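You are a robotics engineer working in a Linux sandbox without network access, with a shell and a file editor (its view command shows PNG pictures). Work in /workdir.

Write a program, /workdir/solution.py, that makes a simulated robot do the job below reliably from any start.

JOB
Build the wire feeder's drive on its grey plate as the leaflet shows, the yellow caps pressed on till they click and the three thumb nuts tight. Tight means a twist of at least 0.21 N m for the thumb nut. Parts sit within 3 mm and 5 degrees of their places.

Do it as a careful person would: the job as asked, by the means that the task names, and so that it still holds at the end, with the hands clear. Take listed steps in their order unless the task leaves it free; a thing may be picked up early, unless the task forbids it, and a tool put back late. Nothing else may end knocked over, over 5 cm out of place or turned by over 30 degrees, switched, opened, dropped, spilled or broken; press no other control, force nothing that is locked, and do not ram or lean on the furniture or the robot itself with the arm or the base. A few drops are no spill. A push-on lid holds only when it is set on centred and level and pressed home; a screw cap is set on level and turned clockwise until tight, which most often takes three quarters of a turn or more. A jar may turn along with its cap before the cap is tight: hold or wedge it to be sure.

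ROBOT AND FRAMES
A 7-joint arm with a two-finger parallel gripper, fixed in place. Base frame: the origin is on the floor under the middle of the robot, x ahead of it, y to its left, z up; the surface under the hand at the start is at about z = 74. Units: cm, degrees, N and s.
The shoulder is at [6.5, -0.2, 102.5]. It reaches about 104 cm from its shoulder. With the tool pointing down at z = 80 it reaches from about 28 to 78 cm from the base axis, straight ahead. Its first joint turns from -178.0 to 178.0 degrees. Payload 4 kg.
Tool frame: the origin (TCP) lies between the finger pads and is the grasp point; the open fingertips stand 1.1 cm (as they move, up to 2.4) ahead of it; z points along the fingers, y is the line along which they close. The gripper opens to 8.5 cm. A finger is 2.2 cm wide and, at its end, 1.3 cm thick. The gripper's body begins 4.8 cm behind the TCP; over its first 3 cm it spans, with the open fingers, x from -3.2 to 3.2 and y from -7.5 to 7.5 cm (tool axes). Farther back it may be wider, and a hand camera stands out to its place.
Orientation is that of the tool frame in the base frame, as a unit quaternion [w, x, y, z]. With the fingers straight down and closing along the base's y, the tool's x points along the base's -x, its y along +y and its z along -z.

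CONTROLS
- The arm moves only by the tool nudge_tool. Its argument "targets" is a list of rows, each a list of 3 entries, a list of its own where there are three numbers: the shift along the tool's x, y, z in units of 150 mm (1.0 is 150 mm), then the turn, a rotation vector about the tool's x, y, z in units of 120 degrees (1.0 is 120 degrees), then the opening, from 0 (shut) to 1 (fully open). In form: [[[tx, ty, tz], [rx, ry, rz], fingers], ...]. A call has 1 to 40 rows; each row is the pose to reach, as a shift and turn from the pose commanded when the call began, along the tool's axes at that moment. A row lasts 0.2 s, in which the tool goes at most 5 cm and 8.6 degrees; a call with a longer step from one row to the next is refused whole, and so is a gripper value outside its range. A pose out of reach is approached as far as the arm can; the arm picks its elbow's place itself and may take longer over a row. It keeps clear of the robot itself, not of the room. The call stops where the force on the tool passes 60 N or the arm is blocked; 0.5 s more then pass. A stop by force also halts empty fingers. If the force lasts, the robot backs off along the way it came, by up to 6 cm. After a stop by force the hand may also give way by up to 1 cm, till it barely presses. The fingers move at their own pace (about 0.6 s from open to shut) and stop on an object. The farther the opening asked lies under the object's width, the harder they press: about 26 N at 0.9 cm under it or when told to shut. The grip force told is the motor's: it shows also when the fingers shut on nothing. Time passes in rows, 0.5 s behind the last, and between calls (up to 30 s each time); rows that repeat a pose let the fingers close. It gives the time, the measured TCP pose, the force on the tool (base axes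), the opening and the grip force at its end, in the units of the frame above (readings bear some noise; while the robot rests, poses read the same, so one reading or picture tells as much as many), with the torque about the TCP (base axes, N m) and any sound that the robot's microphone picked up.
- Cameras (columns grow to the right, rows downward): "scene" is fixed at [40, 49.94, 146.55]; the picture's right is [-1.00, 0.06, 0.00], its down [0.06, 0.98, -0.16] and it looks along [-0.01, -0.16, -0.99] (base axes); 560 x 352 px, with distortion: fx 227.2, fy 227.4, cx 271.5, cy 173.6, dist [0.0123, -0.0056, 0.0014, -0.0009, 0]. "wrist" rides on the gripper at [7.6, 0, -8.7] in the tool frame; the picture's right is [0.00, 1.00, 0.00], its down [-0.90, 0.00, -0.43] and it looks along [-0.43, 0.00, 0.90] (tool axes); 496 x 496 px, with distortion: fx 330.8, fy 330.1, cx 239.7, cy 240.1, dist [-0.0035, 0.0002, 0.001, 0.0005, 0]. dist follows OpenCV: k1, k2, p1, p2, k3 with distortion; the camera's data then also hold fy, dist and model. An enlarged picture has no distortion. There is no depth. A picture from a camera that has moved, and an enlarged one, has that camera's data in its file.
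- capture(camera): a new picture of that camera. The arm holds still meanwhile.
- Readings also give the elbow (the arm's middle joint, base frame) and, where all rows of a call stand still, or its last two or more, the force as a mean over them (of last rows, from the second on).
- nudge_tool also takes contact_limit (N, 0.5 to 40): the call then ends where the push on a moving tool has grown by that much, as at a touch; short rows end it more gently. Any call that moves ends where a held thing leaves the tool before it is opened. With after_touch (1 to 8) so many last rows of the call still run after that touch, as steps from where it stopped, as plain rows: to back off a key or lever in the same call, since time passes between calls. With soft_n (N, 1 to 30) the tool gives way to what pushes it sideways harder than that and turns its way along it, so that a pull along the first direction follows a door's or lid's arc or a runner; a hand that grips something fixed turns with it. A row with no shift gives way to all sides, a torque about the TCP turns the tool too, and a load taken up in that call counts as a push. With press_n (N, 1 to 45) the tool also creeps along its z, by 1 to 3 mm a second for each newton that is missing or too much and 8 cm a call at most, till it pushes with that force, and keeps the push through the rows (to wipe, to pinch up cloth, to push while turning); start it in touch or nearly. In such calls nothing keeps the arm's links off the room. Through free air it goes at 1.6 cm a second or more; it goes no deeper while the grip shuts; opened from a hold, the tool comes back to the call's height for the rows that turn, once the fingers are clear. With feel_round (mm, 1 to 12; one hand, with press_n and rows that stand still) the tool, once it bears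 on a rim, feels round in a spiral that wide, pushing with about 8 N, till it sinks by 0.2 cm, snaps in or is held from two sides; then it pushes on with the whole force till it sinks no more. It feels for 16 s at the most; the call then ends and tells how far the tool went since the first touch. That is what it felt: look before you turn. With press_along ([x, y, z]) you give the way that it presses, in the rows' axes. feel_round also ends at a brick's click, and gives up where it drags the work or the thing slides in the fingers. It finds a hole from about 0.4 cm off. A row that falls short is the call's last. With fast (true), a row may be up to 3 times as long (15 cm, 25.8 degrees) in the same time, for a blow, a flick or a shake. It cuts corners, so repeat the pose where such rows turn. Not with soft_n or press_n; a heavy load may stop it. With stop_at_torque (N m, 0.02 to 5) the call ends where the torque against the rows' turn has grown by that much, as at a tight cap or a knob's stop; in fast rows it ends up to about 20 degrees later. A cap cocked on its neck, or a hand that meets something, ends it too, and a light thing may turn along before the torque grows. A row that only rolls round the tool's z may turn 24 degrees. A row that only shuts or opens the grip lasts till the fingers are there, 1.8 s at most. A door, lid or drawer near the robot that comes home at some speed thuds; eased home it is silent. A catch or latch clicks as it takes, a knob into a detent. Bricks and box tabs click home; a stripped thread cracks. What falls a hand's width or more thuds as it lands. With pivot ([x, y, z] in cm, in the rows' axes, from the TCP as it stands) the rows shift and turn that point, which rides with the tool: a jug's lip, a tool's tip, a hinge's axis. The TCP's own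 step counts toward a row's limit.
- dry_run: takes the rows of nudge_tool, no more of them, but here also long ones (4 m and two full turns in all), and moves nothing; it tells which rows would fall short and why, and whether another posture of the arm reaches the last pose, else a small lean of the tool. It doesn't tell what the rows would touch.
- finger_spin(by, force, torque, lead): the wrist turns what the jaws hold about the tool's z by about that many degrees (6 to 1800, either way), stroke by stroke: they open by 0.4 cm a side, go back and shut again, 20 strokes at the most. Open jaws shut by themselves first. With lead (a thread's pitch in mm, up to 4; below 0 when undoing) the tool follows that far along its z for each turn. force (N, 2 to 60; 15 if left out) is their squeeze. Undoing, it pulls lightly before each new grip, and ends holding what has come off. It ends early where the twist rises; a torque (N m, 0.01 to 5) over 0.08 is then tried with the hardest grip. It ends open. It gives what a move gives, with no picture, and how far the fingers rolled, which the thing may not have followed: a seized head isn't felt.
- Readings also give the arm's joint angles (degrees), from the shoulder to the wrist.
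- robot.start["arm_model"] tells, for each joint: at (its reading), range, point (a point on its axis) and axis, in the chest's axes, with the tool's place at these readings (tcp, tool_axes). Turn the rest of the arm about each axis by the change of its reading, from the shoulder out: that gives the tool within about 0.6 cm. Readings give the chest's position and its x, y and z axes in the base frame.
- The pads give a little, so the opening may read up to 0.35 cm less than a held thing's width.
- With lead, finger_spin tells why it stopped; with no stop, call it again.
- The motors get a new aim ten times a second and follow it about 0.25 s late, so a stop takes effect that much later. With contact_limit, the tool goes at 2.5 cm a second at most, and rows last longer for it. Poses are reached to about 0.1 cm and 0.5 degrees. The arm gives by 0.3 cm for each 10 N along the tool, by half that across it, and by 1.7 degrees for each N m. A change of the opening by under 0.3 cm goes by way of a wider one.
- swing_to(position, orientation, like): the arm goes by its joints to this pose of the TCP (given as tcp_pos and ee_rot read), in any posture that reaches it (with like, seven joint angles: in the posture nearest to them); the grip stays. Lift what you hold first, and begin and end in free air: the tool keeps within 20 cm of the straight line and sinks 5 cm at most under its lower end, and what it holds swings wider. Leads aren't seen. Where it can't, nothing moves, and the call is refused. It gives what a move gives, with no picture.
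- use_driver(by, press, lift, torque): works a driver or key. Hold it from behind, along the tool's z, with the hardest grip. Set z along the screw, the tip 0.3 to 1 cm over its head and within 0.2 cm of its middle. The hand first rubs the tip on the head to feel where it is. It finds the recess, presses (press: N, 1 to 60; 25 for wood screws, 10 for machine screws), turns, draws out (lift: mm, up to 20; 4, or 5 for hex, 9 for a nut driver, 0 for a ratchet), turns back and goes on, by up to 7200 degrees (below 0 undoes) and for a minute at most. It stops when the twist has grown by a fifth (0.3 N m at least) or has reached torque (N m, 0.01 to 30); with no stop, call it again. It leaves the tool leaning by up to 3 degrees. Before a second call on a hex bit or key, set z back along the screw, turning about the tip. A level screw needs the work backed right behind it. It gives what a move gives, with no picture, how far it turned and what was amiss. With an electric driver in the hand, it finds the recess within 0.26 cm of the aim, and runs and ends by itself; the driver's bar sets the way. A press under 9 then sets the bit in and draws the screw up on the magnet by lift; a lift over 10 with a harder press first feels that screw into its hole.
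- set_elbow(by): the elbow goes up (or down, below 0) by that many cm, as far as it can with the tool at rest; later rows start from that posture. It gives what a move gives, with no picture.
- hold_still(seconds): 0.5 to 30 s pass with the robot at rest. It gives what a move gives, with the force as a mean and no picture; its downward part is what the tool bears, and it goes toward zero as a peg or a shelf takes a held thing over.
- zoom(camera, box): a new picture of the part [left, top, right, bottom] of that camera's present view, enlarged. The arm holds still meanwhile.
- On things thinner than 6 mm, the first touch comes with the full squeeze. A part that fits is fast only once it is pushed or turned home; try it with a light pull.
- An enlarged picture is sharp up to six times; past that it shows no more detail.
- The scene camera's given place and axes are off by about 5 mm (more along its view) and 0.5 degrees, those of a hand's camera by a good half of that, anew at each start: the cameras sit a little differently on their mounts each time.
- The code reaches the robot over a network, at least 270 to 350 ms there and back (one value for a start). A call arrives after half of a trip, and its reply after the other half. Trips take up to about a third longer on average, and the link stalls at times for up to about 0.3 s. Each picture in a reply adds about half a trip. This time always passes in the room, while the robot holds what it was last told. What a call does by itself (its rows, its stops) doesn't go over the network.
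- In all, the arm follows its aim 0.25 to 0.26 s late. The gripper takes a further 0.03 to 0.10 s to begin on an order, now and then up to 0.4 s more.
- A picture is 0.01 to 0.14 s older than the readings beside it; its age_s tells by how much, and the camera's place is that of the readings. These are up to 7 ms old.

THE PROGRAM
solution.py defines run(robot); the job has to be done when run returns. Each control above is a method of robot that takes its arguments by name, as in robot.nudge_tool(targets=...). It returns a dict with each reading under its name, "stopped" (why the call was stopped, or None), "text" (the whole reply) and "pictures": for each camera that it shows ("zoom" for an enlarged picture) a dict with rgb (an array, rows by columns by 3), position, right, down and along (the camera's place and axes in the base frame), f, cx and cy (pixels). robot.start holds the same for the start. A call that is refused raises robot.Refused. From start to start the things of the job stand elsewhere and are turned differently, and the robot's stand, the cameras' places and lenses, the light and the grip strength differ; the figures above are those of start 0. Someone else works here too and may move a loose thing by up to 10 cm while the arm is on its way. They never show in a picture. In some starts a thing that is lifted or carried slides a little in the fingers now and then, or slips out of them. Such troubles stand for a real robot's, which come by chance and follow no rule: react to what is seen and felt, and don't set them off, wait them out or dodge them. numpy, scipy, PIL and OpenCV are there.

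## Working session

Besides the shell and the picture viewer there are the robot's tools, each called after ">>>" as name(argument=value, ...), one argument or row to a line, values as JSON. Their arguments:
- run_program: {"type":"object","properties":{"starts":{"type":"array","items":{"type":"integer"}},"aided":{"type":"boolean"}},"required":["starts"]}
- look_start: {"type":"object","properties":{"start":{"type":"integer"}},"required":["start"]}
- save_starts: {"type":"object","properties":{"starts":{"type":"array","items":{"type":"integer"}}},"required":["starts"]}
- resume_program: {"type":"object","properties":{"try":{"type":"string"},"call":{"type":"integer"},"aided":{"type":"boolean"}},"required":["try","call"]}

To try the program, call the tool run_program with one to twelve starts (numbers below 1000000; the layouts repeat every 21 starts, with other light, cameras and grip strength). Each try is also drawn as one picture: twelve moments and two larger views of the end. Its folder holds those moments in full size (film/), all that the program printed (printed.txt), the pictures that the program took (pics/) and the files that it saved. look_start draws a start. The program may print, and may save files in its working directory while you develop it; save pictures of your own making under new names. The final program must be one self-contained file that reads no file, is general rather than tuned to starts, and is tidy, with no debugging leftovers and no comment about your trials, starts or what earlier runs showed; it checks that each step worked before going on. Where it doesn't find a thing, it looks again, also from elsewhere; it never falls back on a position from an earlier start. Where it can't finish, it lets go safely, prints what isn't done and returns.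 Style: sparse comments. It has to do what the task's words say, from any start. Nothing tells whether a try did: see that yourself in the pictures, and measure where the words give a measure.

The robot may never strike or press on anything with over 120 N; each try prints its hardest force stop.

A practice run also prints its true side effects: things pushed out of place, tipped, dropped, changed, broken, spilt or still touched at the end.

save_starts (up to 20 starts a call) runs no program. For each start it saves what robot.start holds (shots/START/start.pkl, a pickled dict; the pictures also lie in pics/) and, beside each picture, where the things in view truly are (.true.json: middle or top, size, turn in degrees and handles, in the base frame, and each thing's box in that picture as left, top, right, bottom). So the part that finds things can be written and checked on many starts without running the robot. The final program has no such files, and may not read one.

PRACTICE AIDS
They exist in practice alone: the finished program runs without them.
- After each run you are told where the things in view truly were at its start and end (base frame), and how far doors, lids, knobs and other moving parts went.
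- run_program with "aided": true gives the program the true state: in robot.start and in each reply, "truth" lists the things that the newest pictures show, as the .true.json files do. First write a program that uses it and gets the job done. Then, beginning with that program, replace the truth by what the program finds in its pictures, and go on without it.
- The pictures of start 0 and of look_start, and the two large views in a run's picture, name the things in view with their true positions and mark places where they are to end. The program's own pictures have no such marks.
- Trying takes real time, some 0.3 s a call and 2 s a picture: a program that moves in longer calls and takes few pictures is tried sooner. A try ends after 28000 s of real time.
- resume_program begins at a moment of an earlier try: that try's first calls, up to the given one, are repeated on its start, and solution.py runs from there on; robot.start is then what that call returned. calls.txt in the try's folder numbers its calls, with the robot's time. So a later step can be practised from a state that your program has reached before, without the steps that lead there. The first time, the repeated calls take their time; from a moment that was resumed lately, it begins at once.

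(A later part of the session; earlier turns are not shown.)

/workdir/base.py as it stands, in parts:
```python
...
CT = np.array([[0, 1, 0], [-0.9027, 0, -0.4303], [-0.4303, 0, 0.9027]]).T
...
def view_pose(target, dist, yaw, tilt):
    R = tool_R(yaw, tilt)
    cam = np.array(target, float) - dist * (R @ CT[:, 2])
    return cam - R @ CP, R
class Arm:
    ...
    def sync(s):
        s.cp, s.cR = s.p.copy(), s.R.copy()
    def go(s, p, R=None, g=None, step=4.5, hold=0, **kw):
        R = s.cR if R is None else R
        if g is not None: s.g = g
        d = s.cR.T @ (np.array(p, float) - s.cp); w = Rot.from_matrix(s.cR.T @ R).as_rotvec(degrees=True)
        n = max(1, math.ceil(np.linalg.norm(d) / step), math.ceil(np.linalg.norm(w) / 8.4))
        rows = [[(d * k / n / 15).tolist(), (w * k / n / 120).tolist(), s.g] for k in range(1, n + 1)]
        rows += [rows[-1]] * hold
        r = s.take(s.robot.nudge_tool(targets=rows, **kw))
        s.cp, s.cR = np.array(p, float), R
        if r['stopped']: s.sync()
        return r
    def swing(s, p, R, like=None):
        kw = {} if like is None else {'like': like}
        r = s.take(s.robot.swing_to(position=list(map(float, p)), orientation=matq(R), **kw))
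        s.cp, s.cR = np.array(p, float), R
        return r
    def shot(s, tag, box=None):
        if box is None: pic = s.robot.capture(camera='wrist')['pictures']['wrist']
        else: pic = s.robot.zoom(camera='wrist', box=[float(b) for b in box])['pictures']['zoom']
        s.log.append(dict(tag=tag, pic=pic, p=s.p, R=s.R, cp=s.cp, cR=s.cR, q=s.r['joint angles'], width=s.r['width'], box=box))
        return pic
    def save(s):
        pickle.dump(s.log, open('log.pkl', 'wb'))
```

View /workdir/tmp/a.png

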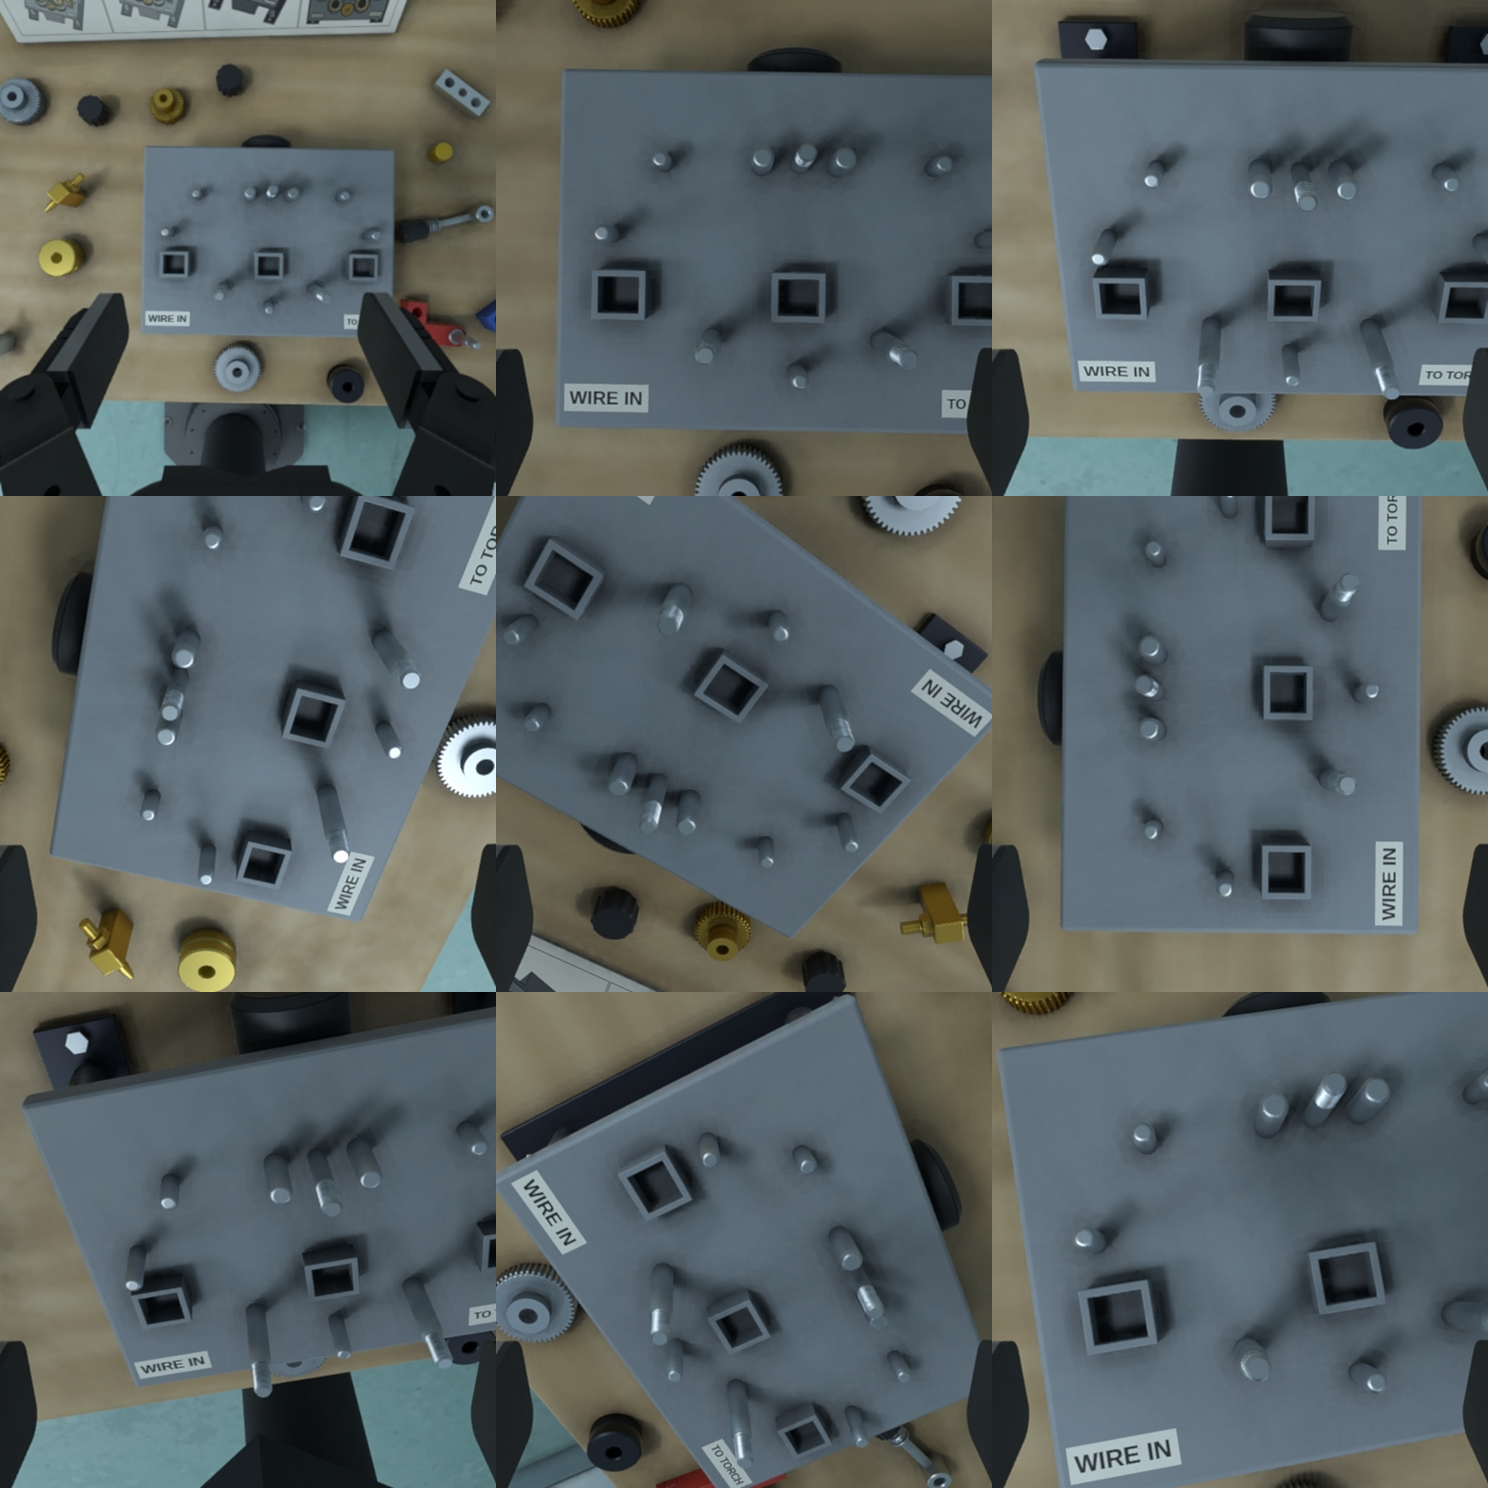

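```bash
cd /workdir; python3 - <<'EOF'
import pickle,cv2,numpy as np
from base import *
np.set_printoptions(precision=3,suppress=True,linewidth=200)
L=pickle.load(open('runs/005_start2/log.pkl','rb'))
m=pickle.load(open('shots/2/start.pkl','rb'))['arm_model']
ch=np.array([0.01,0.01,102.46])
def fk(q):
    R=np.eye(3);t=np.zeros(3)
    for a,p,d in zip(m['axis'],m['point'],np.array(q)-m['at']):
        a=np.array(a)/np.linalg.norm(a);p=np.array(p)
        Q=Rot.from_rotvec(a*np.radians(d)).as_matrix()
        t=t+R@(p-Q@p);R=R@Q
    return R@np.array(m['tcp'])+t+ch,R@np.array(m['tool_axes']).T
for l in L[::2]:
    pic=l['pic'];C=np.stack([pic['right'], pic['down'], pic['along']], 1)
    p,R=fk(l['q'])
    Rc=C@CT.T
    print(l['R'].T@(pic['position']-l['p']),Rc.T@(pic['position']-l['p']),Rot.from_matrix(l['R'].T@Rc).as_rotvec(degrees=True),'| fk',p-l['p'],Rot.from_matrix(l['R'].T@R).as_rotvec(degrees=True))
print(L[1]['pic']['f'],L[1]['pic']['cx'],L[1]['pic']['cy'],L[1]['pic'].keys())
print(m)
EOF
```

```text
[ 7.583 -0.084 -8.594] [ 7.589 -0.095 -8.589] [ 0.12   0.037 -0.053] | fk [0.03  0.08  0.035] [ 0.043  0.065 -0.068]
[ 7.589 -0.094 -8.604] [ 7.615 -0.098 -8.581] [ 0.073  0.173 -0.05 ] | fk [-0.004  0.023 -0.022] [-0.02   0.068 -0.085]
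[ 7.565 -0.027 -8.569] [ 7.553 -0.025 -8.579] [ 0.022 -0.077 -0.039] | fk [ 0.054  0.025 -0.03 ] [-0.031  0.083 -0.076]
[ 7.655  0.04  -8.572] [ 7.633  0.048 -8.591] [-0.014 -0.144 -0.046] | fk [0.023 0.006 0.011] [ 0.049  0.019 -0.026]
[ 7.537  0.016 -8.605] [ 7.524 -0.003 -8.617] [ 0.099 -0.09   0.029] | fk [ 0.003 -0.002 -0.052] [-0.012  0.072 -0.037]
[ 7.634 -0.095 -8.573] [ 7.639 -0.121 -8.57 ] [0.076 0.028 0.105] | fk [-0.023  0.064  0.017] [ 0.051 -0.032 -0.008]
[ 7.685 -0.043 -8.563] [ 7.709 -0.05  -8.541] [ 0.046  0.157 -0.004] | fk [ 0.051 -0.051 -0.077] [ 0.084 -0.049 -0.064]
[ 7.734  0.066 -8.575] [ 7.738  0.075 -8.571] [-0.138  0.034  0.085] | fk [-0.011  0.056  0.012] [-0.062 -0.091 -0.02 ]
[ 7.699 -0.054 -8.564] [ 7.715 -0.038 -8.55 ] [-0.08   0.107 -0.028] | fk [ 0.013 -0.036  0.015] [-0.027 -0.062  0.   ]
[ 7.572 -0.058 -8.632] [ 7.587 -0.083 -8.619] [0.146 0.102 0.021] | fk [-0.019  0.003 -0.015] [ 0.025  0.008 -0.018]
628.8 247.5 248.5 dict_keys(['position', 'right', 'down', 'along', 'f', 'cx', 'cy', 'age_s', 'rgb'])
{'at': [-2.74, 24.62, -44.33, 78.03, 17.02, 84.08, 139.31], 'range': [[-175.0, 175.0], [-126.0, 126.0], [-175.0, 175.0], [2.0, 145.0], [-175.0, 175.0], [-117.0, 117.0], [-175.0, 175.0]], 'point': [[6.0, 0.0, -12.84], [5.97, -0.54, 0.0], [14.7, -1.59, 19.13], [23.07, -1.54, 38.44], [38.41, 12.45, 36.48], [46.39, 19.33, 35.39], [46.38, 19.35, 18.64]], 'axis': [[0.0, 0.0, 1.0], [0.0477, 0.9989, 0.0], [-0.4161, 0.0199, -0.9091], [-0.6004, 0.7448, 0.2911], [-0.7544, -0.6483, 0.1029], [-0.6518, 0.7584, -0.0001], [-0.0002, 0.0, 1.0]], 'slides': [False, False, False, False, False, False, False], 'tcp': [46.38, 19.35, 4.44], 'tool_axes': [[-1.0, 0.0002, -0.0002], [0.0002, 1.0, 0.0], [0.0002, 0.0, -1.0]]}
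```

```bash
cd /workdir; python3 - <<'EOF'
import re
s=open('base.py').read()
s=s.replace("        if r['stopped']: s.sync()\n","        if r['stopped'] or np.linalg.norm(s.p - s.cp) > 0.35: s.sync()\n")
s+='''
def reachable(p, R):
    w = np.array(p) - 30.95 * R[:, 2] - [6, 0, 102.47]
    return np.linalg.norm(w) < 71.5
def pix(pic, P):
    d = np.array(P) - pic['position']
    return np.array([pic['cx'] + pic['f'] * (d @ pic['right']) / (d @ pic['along']), pic['cy'] + pic['f'] * (d @ pic['down']) / (d @ pic['along'])])
'''
open('base.py','w').write(s)
EOF
python3 - <<'EOF'
import pickle,numpy as np
L=pickle.load(open('/workdir/runs/005_start2/log.pkl','rb'))
p=L[0]['pic']
def back(u,v,z):
    dd=p['along']+p['right']*(u-p['cx'])/p['f']+p['down']*(v-p['cy'])/p['f']
    return p['position']+dd*(z-p['position'][2])/dd[2]
print(back(93,110,75),back(230,80,75),back(443,152,75),back(269,240,81))
EOF
cat base.py > solution.py; cat >> solution.py <<'EOF'
def run(robot):
    np.set_printoptions(precision=3, suppress=True, linewidth=200)
    a = Arm(robot)
    p, R = view_pose([42, 40.5, 81.], 30, 46, 25.5)
    a.swing(p, R, like=[45, 20, 0, 80, 0, 60, 0])
    T = [('gear', 32.1, 30.8, 3), ('proll', 39.4, 21.6, 3), ('red', 49, 18, 6), ('blue', 59.2, 12.7, 6), ('lever', 59.1, 26.7, 6), ('cap', 70.6, 24.3, 2.5), ('bridge', 70.8, 35.4, 4),
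         ('nut', 52.4, 54.0, 2.8), ('pinion', 46.6, 57.0, 3), ('outlet', 32.3, 56.8, 4), ('groll', 26.7, 52.9, 3), ('inlet', 15.5, 50.7, 4), ('centre', 8.0, 71.2, 4)]
    for name, x, y, rad in T:
        c = np.array([x, y, 75.5]); az = math.degrees(math.atan2(y, x - 6))
        for dy, tilt, d in [(0, 25.5, 26), (0, 65, 30), (60, 60, 30), (-60, 60, 30), (90, 0, 28), (-90, 0, 28)]:
            p, R = view_pose(c, d, az + dy, tilt)
            if not reachable(p, R) or (dy == 0 and tilt > 60 and math.hypot(x, y) < 50) or (abs(dy) == 90 and name in ('nut', 'pinion', 'bridge')): continue
            w = p - 30.95 * R[:, 2] - [6, 0, 102.47]
            if np.linalg.norm(w) < 30: continue
            r = a.go(p, R, hold=2)
            h = max(41.5, 330.8 * rad / d)
            a.shot(name, [239.7 - h, 240.1 - h, 239.7 + h, 240.1 + h])
            print(name, dy, tilt, r['stopped'], (a.p - p).round(1), r['joint angles'])
        p, R = view_pose(c, 30, az, 25.5)
        a.go(p, R)
    a.save()
EOF
```

```text
[40.32206949 62.00538677 75.        ] [53.37723781 54.0022434  75.        ] [64.64952571 32.22309477 75.        ] [43.91390636 38.79609628 81.        ]
```

```bash
cd /workdir; sed -i "s/('nut', 52.4, 54.0, 2.8)/('nut', 53.4, 54.0, 2.8)/; s/(0, 65, 30), (60, 60, 30), (-60, 60, 30)/(0, 65, 33), (60, 60, 33), (-60, 60, 33)/" solution.py
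```

```text
(no output)
```

>>> run_program(
  starts=[2],
)

```text
start 2: the program ran to its end; ended at 274 s after 120 calls; force stops 0; side effects: none; picture: runs/006_start2/film.png
truly, at the start (base frame, cm): brass pinion middle [46.6, 57.0, 75.3], turned 148.0 degrees; drive gear middle [32.1, 30.8, 75.0], turned -119.0 degrees; grooved drive roll middle [23.9, 69.1, 75.0], turned -15.0 degrees; drive gear middle [35.2, 68.7, 75.0], turned -76.0 degrees; grooved drive roll middle [26.7, 52.9, 75.0], turned 14.0 degrees; inlet guide middle [15.5, 50.7, 76.0], turned 40.0 degrees; centre guide middle [8.0, 71.2, 76.0], turned 0.0 degrees; outlet guide middle [32.3, 56.8, 76.0], turned 1.0 degrees; pressure arm middle [49.0, 18.0, 76.5], turned 41.0 degrees; pressure roll middle [75.7, 20.3, 75.0], turned -62.0 degrees; tension lever middle [59.1, 26.7, 75.1], turned 60.0 degrees; pressure arm middle [59.2, 12.7, 76.5], turned -9.0 degrees; pressure roll middle [39.4, 21.6, 75.0], turned -83.0 degrees; tension lever middle [77.6, 6.2, 75.1], turned -117.0 degrees; pivot bridge middle [70.8, 35.4, 74.5], turned -81.0 degrees; retaining cap middle [70.6, 24.3, 74.8], turned 5.0 degrees
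truly, at the end (base frame, cm): brass pinion middle [46.6, 57.0, 75.3], turned 148.0 degrees; grooved drive roll middle [23.9, 69.1, 75.0], turned -15.0 degrees; drive gear middle [35.2, 68.7, 75.0], turned -76.0 degrees; grooved drive roll middle [26.7, 52.9, 75.0], turned 14.0 degrees; inlet guide middle [15.5, 50.7, 76.0], turned 40.0 degrees; centre guide middle [8.0, 71.2, 76.0], turned 0.0 degrees; outlet guide middle [32.3, 56.8, 76.0], turned 1.0 degrees; pressure arm middle [49.0, 18.0, 76.5], turned 41.0 degrees; pressure roll middle [75.7, 20.3, 75.0], turned -62.0 degrees; tension lever middle [59.1, 26.7, 75.1], turned 60.0 degrees; pressure arm middle [59.2, 12.7, 76.5], turned -9.0 degrees; tension lever middle [77.6, 6.2, 75.1], turned -117.0 degrees; pivot bridge middle [70.8, 35.4, 74.5], turned -81.0 degrees; retaining cap middle [70.6, 24.3, 74.8], turned 5.0 degrees; retaining cap middle [64.6, 32.3, 74.8], turned -141.0 degrees; thumb nut middle [40.4, 61.9, 75.1], turned -179.0 degrees
1.3, 62.7, 92.5, 52.2]
lever -90 0 None [ 0.1 -0.   0.2] [1.9, 53.3, -50.1, 61.1, 38.6, 80.6, -108.2]
cap 0 25.5 None [0.  0.1 0.1] [-10.3, 54.4, -62.8, 83.1, 68.5, 53.3, -45.8]
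cap 60 60 None [ 0.1 -0.1  0.2] [-41.8, 97.0, -110.6, 68.6, 54.6, 71.8, 58.2]
cap -60 60 None [ 0.1 -0.   0.1] [33.3, 70.5, -59.4, 68.8, 104.2, 111.9, -129.8]
bridge 0 25.5 None [-0.  -0.1 -0.1] [-1.0, 67.1, -78.4, 71.6, 81.7, 67.6, -42.8]
bridge 60 60 None [ 0.  -0.1  0.3] [-26.2, 96.7, -114.5, 57.3, 57.7, 75.4, 60.9]
bridge -60 60 None [0.1 0.1 0. ] [43.0, 73.9, -59.5, 56.6, 109.5, 109.0, -120.6]
nut 0 25.5 None [0.1 0.2 0.1] [17.5, 66.3, -79.2, 75.6, 82.4, 67.7, -45.2]
nut 60 60 None [0.1 0.1 0.1] [-8.7, 97.5, -114.0, 61.8, 57.7, 74.8, 59.2]
nut -60 60 None [-0.  -0.1 -0. ] [62.3, 72.1, -58.9, 62.4, 106.7, 110.1, -124.5]
pinion 0 25.5 None [ 0.1 -0.2  0.2] [20.7, 66.0, -81.6, 80.8, 84.1, 68.6, -48.8]
pinion 60 60 None [-0.  -0.   0.1] [-5.7, 98.6, -114.7, 66.9, 58.7, 74.3, 56.9]
pinion -60 60 None [-0. -0. -0.] [67.4, 71.4, -59.9, 67.0, 105.8, 111.9, -128.0]
outlet 0 25.5 None [ 0.1  0.  -0.1] [24.9, 60.7, -81.5, 96.4, 83.2, 64.9, -58.2]
outlet 60 60 None [ 0.1 -0.  -0. ] [-5.4, 99.8, -112.1, 81.8, 56.9, 71.5, 52.5]
outlet -60 60 None [ 0.1  0.  -0.1] [78.2, 66.2, -57.8, 81.9, 95.5, 113.5, -141.4]
outlet 90 0 None [-0.   0.1  0. ] [48.1, 66.2, -75.8, 50.8, 63.0, 94.9, 58.1]
outlet -90 0 None [-2.7  1.3  0. ] [43.0, 77.5, -104.7, 51.6, 89.2, 109.2, 175.1]
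groll 0 25.5 None [7.9 6.2 1.7] [43.5, 79.2, -109.0, 52.4, 93.3, 111.5, 175.3]
groll 60 60 None [-0.   0.   0.1] [-12.1, 92.5, -99.9, 91.5, 44.1, 62.1, 58.1]
groll -60 60 None [13.6 -5.2  0.1] [22.4, 41.9, -49.4, 144.9, -7.4, -53.8, 36.7]
groll 90 0 None [-0.2 -0.1 -0. ] [60.8, 43.2, -24.3, 69.6, 17.2, 70.6, 73.8]
groll -90 0 None [-2.6  0.7 -0.2] [41.0, 83.6, -117.2, 70.0, 93.3, 117.4, 175.6]
inlet 0 25.5 None [13.   4.2  1.6] [40.8, 83.6, -117.2, 71.3, 93.0, 117.3, 175.4]
inlet 60 60 None [-0.1 -0.  -0.1] [-9.4, 86.3, -92.2, 99.3, 34.5, 56.5, 65.1]
inlet -60 60 None [17.1 -3.  -0.1] [5.3, 46.9, -57.1, 145.0, 20.0, -33.7, 40.2]
inlet 90 0 None [ 0.  -0.1 -0. ] [54.7, 46.3, -56.2, 81.2, 38.6, 72.9, 55.5]
inlet -90 0 None [-2.2  0.  -0. ] [46.3, 83.4, -117.3, 82.4, 86.6, 117.6, 175.0]
centre 0 25.5 None [  9.7 -18.1   1.7] [46.3, 83.4, -117.2, 82.6, 86.5, 117.5, 175.3]
centre 60 60 None [-0.1  0.2 -0. ] [27.4, 89.4, -95.9, 63.2, 38.6, 65.9, 67.8]
centre -60 60 None [-0.2 -0.   0.1] [118.4, 59.2, -13.0, 65.2, -108.7, -84.5, 54.9]
```

```bash
cd /workdir; python3 - <<'EOF'
import pickle,cv2,numpy as np
L=pickle.load(open('runs/006_start2/log.pkl','rb'))
print([(i,l['tag']) for i,l in enumerate(L)])
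def m(idx,name):
    ims=[]
    for i in idx:
        im=L[i]['pic']['rgb'].copy(); im=(255*(im/255.)**0.7).astype(np.uint8); cv2.putText(im,str(i),(5,25),0,0.8,(255,0,0),2); ims.append(im)
    while len(ims)%4: ims.append(ims[0]*0)
    cv2.imwrite(name,np.vstack([np.hstack(ims[k:k+4]) for k in range(0,len(ims),4)])[:,:,::-1])
m([0,1,2,5,6,10,11,12,14,15,16,17],'tmp/a.png')
EOF
```

```text
[(0, 'gear'), (1, 'gear'), (2, 'gear'), (3, 'gear'), (4, 'proll'), (5, 'proll'), (6, 'proll'), (7, 'proll'), (8, 'red'), (9, 'red'), (10, 'red'), (11, 'red'), (12, 'red'), (13, 'blue'), (14, 'blue'), (15, 'blue'), (16, 'blue'), (17, 'blue'), (18, 'lever'), (19, 'lever'), (20, 'lever'), (21, 'lever'), (22, 'lever'), (23, 'cap'), (24, 'cap'), (25, 'cap'), (26, 'bridge'), (27, 'bridge'), (28, 'bridge'), (29, 'nut'), (30, 'nut'), (31, 'nut'), (32, 'pinion'), (33, 'pinion'), (34, 'pinion'), (35, 'outlet'), (36, 'outlet'), (37, 'outlet'), (38, 'outlet'), (39, 'outlet'), (40, 'groll'), (41, 'groll'), (42, 'groll'), (43, 'groll'), (44, 'groll'), (45, 'inlet'), (46, 'inlet'), (47, 'inlet'), (48, 'inlet'), (49, 'inlet'), (50, 'centre'), (51, 'centre'), (52, 'centre')]
```

View /workdir/tmp/a.png

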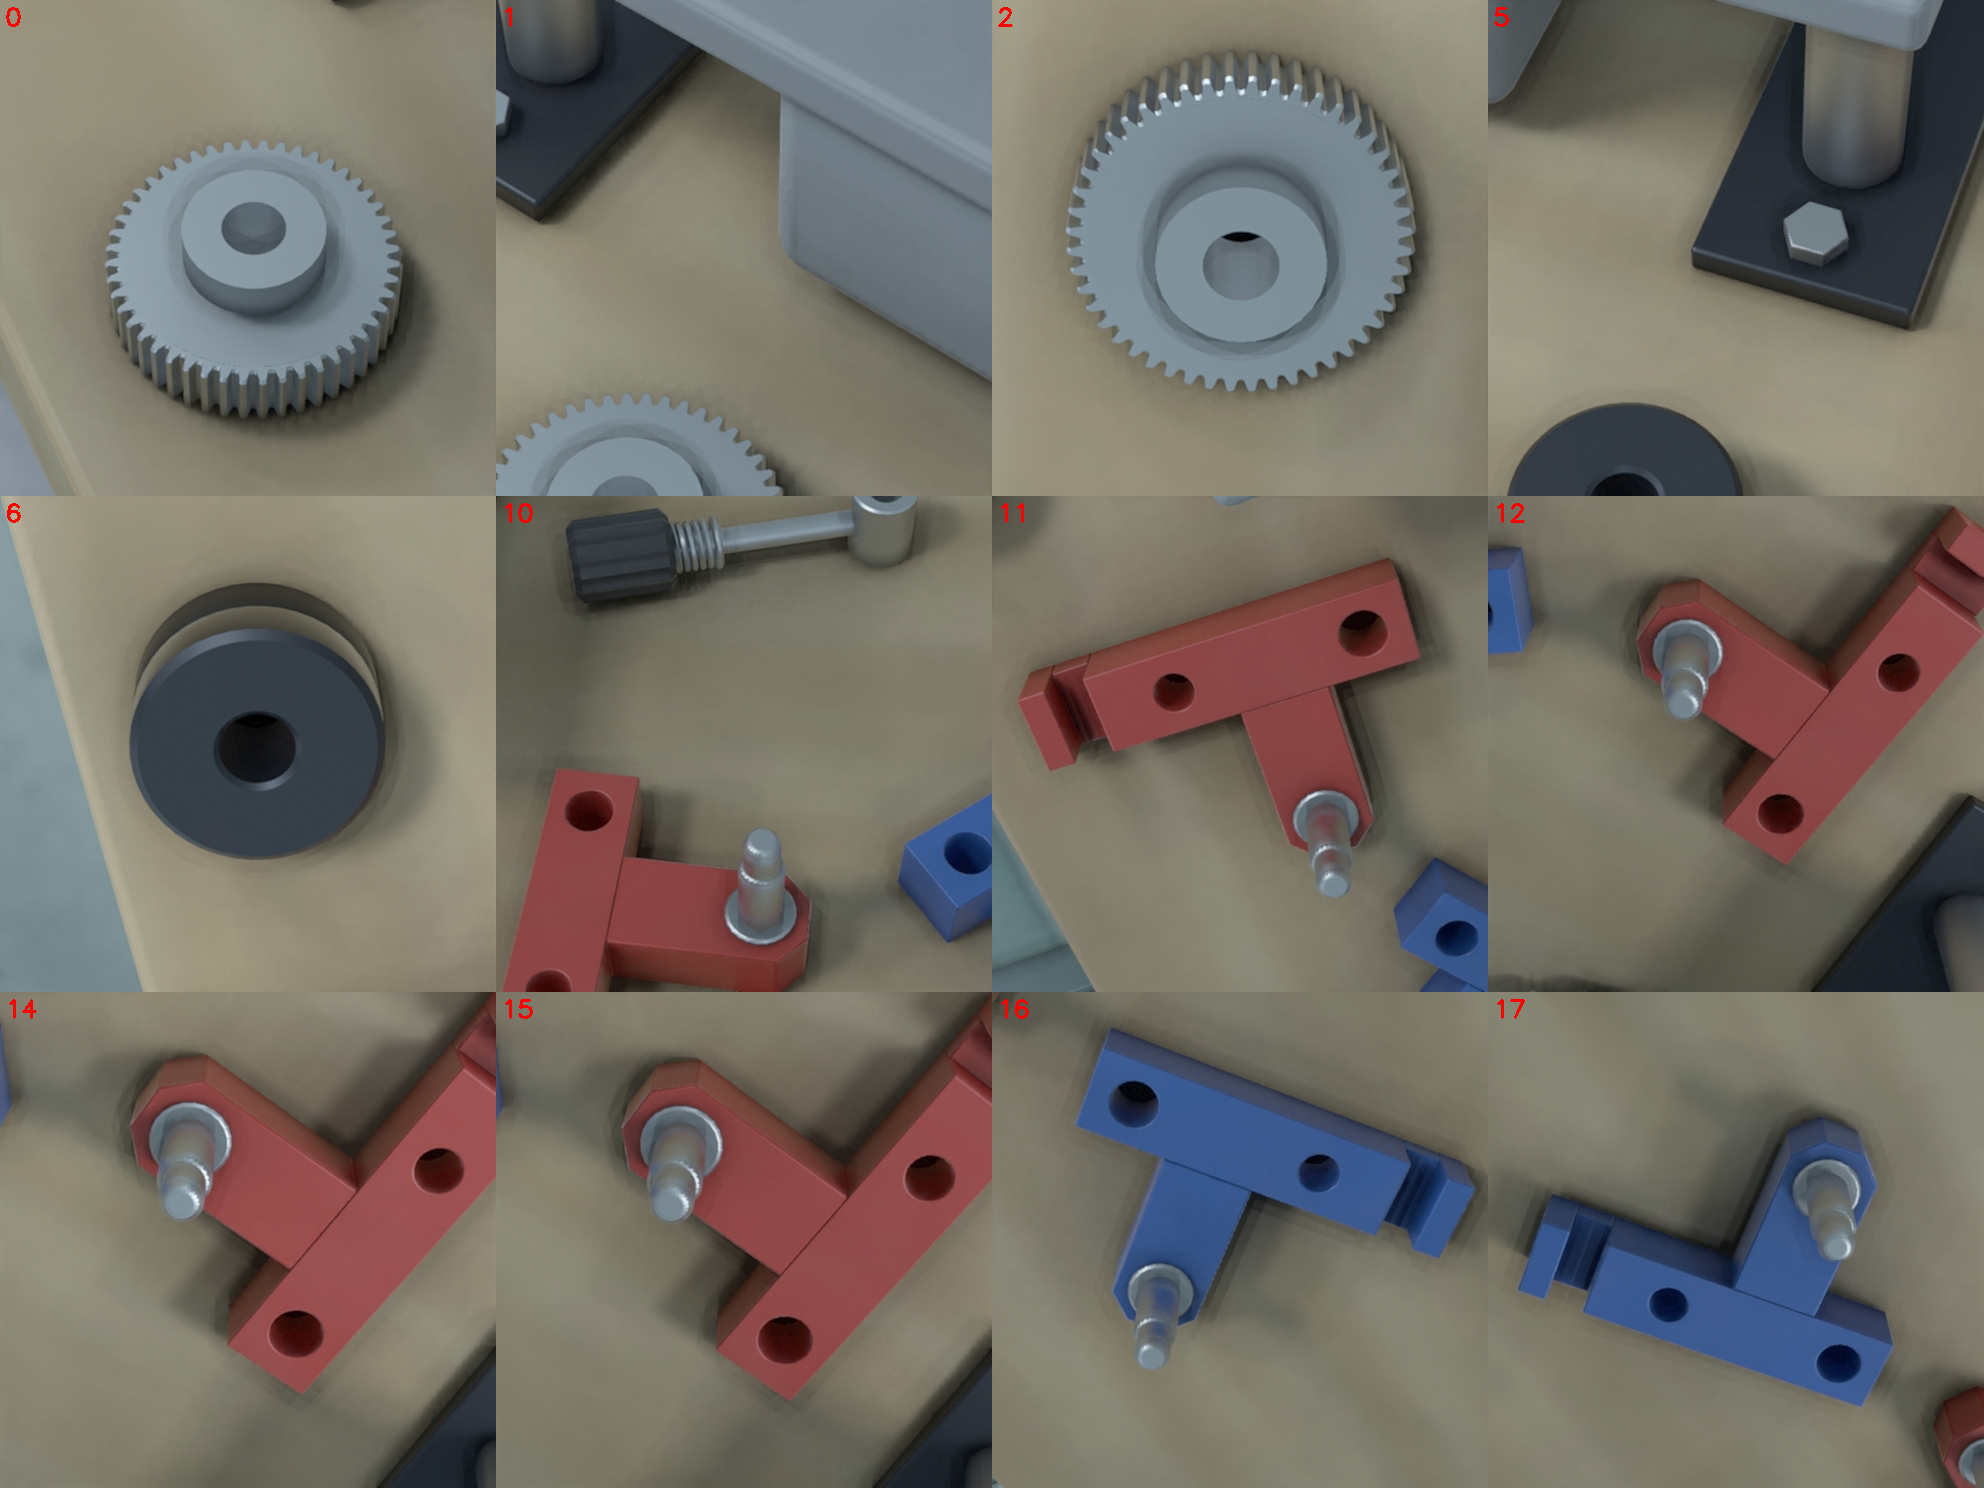

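```bash
cd /workdir; cat > mont.py <<'EOF'
import pickle,cv2,numpy as np
def mont(ims,name,cols=4,size=None,labels=None,gamma=0.7):
    out=[]
    for k,im in enumerate(ims):
        im=(255*(im/255.)**gamma).astype(np.uint8)
        if size: im=cv2.resize(im,(size,int(size*im.shape[0]/im.shape[1])),interpolation=cv2.INTER_AREA if size<im.shape[1] else cv2.INTER_CUBIC)
        im=np.ascontiguousarray(im)
        if labels is not None: cv2.putText(im,str(labels[k]),(4,18),0,0.55,(255,0,0),2 if len(str(labels[k]))<6 else 1)
        out.append(im)
    while len(out)%cols: out.append(out[0]*0)
    cv2.imwrite(name,np.vstack([np.hstack(out[k:k+cols]) for k in range(0,len(out),cols)])[:,:,::-1])
EOF
python3 - <<'EOF'
from mont import *
L=pickle.load(open('runs/006_start2/log.pkl','rb'))
idx=[18,20,21,24,26,28,29,30,32,33,35,36,37,41,43,46,48,51,52,23]
mont([L[i]['pic']['rgb'] for i in idx],'tmp/a.png',5,380,idx)
EOF
```

```text
(no output)
```

View /workdir/tmp/a.png

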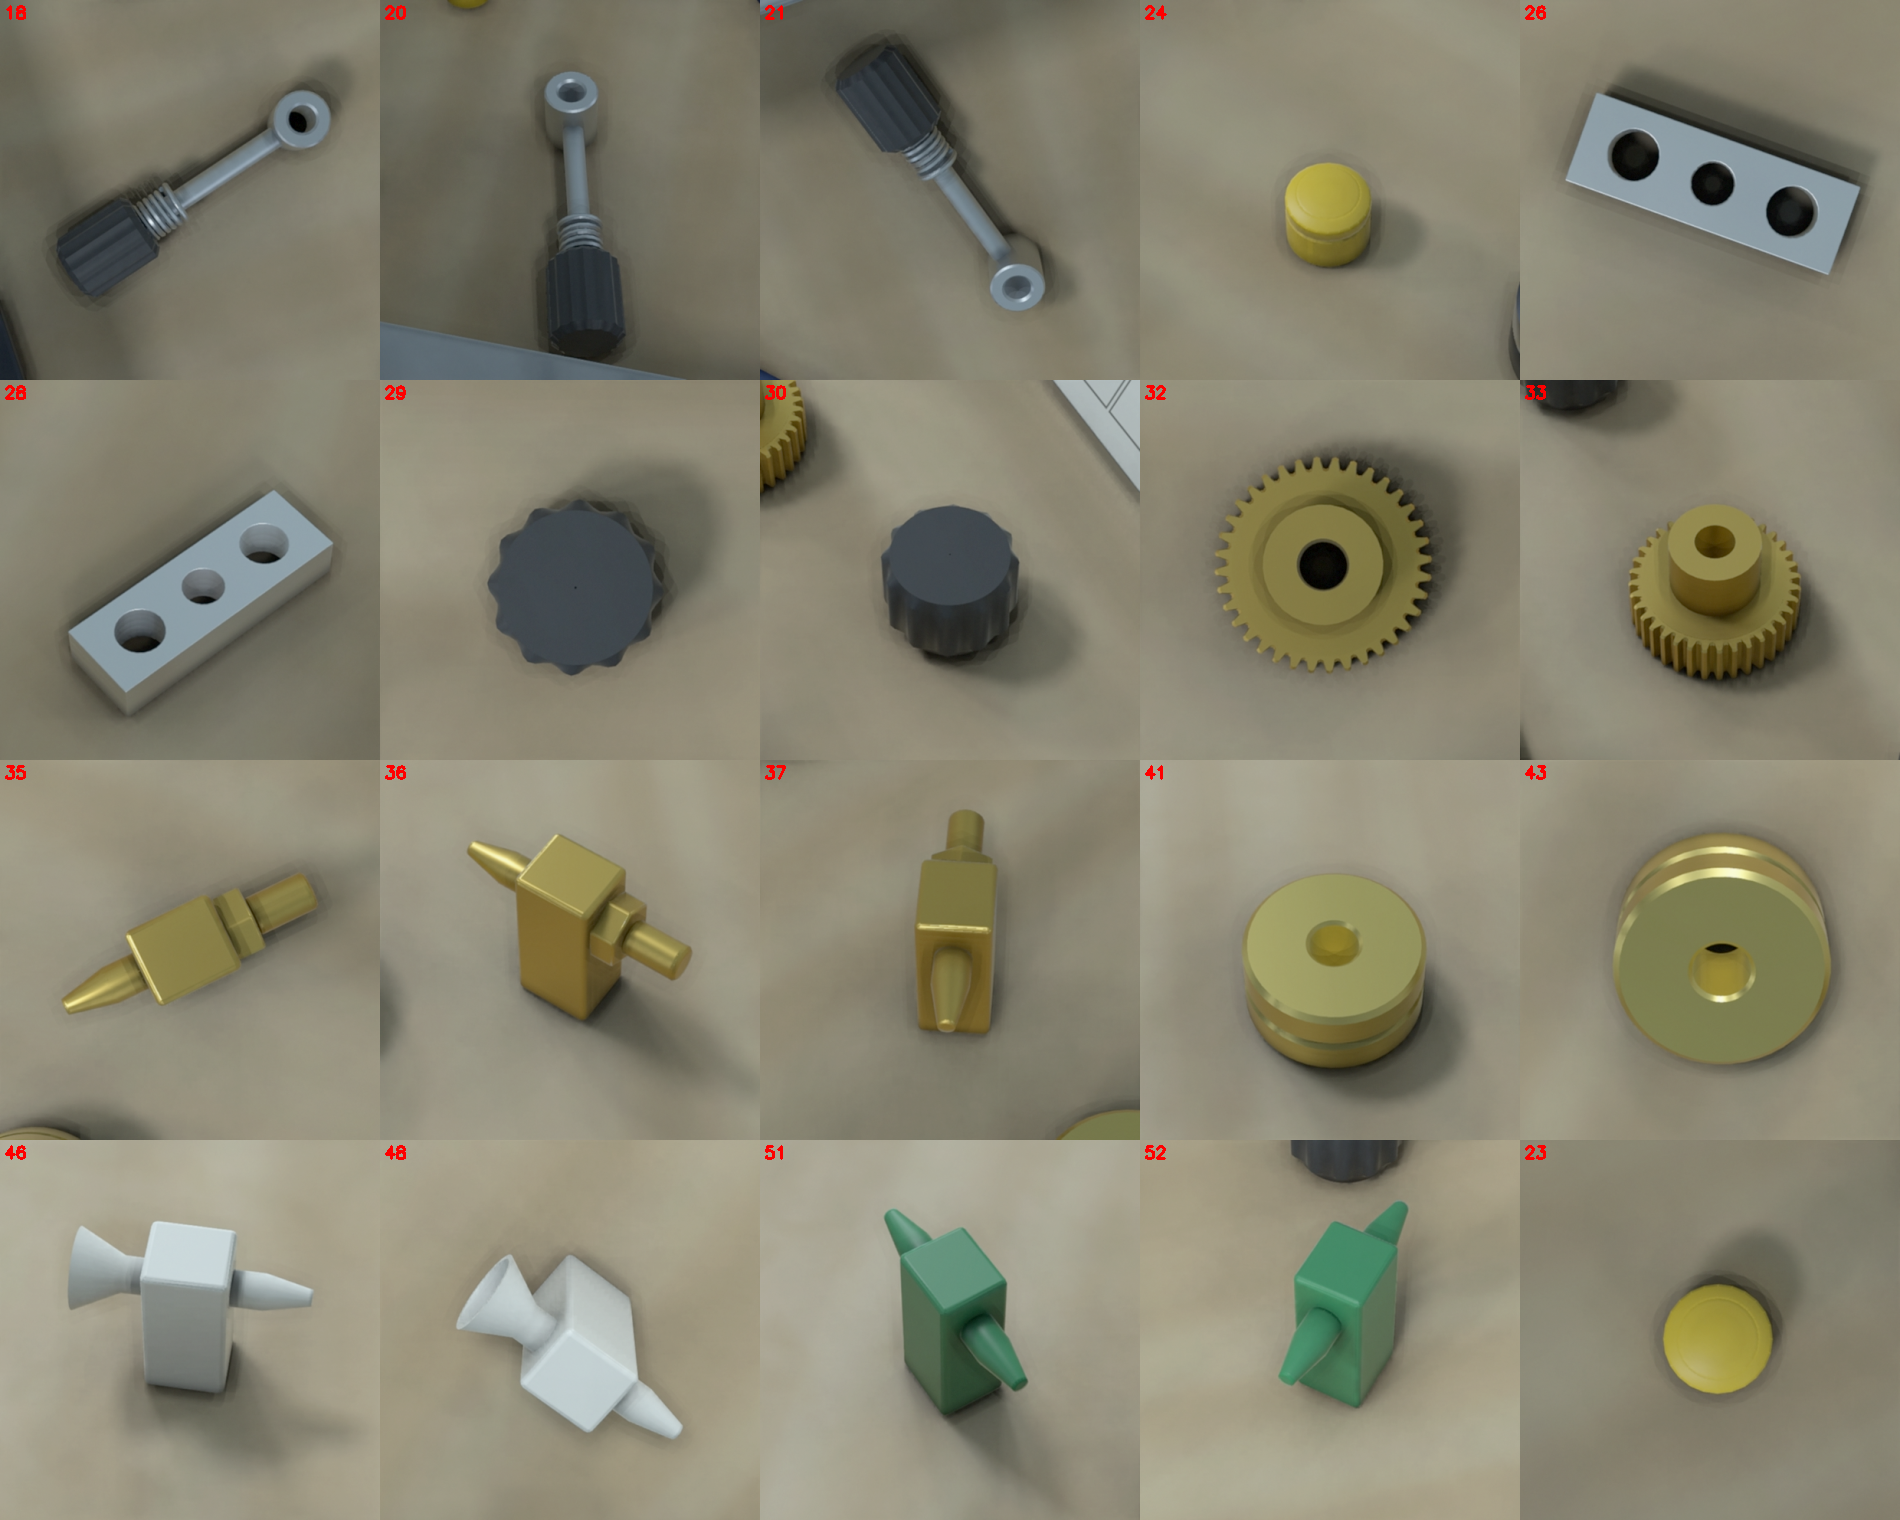

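```bash
cd /workdir; python3 - <<'EOF'
import pickle,numpy as np
from base import *
np.set_printoptions(precision=2,suppress=True,linewidth=200)
L=pickle.load(open('runs/005_start2/log.pkl','rb'))
def tri(obs):
    A=np.zeros((3,3));b=np.zeros(3)
    for i,(u,v) in obs:
        p=L[i]['pic'];d=p['along']+p['right']*(u-p['cx'])/p['f']+p['down']*(v-p['cy'])/p['f'];d/=np.linalg.norm(d)
        M=np.eye(3)-np.outer(d,d);A+=M;b+=M@p['position']
    return np.linalg.solve(A,b)
F={'corner':[(68,70),(44,66),(71,433)],'lab0':[(69,384),(85,361),(383,429)],'lab1':[(152,385),(163,361),(384,346)],'lab2':[(152,412),(164,382),(411,346)],
'pk0':[(96,271),(101,278),(270,402)],'pk2':[(149,319),(155,319),(319,350)],'pin2':[(165,160),(161,181),(160,334)],'piv':[(266,159),(268,189),(158,233)],'stud':[(310,152),(316,202),(153,189)],
'lev':[(105,233),(107,258),(233,392)],'shaft':[(208,355),(216,389),(355,290)],'pinion':[(303,381),(299,380),(380,195)],'fl':[(62,426),(82,389),(425,436)]}
P={k:tri(zip((1,3,9),v)) for k,v in F.items()}
y=P['stud']-P['pinion'];y[2]=0;y/=np.linalg.norm(y);x=np.cross(y,[0,0,1])
o=P['stud']-y*((P['stud']-(P['corner']+P['fl'])/2)@y);o[2]=0
print(o,np.degrees(np.arctan2(x[1],x[0])))
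for k,v in P.items(): print(k,np.array([(v-o)@x,(v-o)@y,v[2]]))
EOF
```

```text
[43.59 38.68  0.  ] -45.06370556339157
corner [-11.4    8.59  80.76]
lab0 [-11.01  -6.46  80.86]
lab1 [-7.   -6.46 80.76]
lab2 [-6.97 -7.72 80.88]
pk0 [-9.55 -0.98 81.85]
pk2 [-7.07 -3.18 81.88]
pin2 [-6.39  4.12 82.45]
piv [-1.81  4.15 83.31]
stud [ 0.    4.2  84.88]
lev [-8.84  0.74 83.17]
shaft [-3.98 -4.1  86.07]
pinion [ 0.   -5.61 83.33]
fl [-11.44  -8.59  80.46]
```

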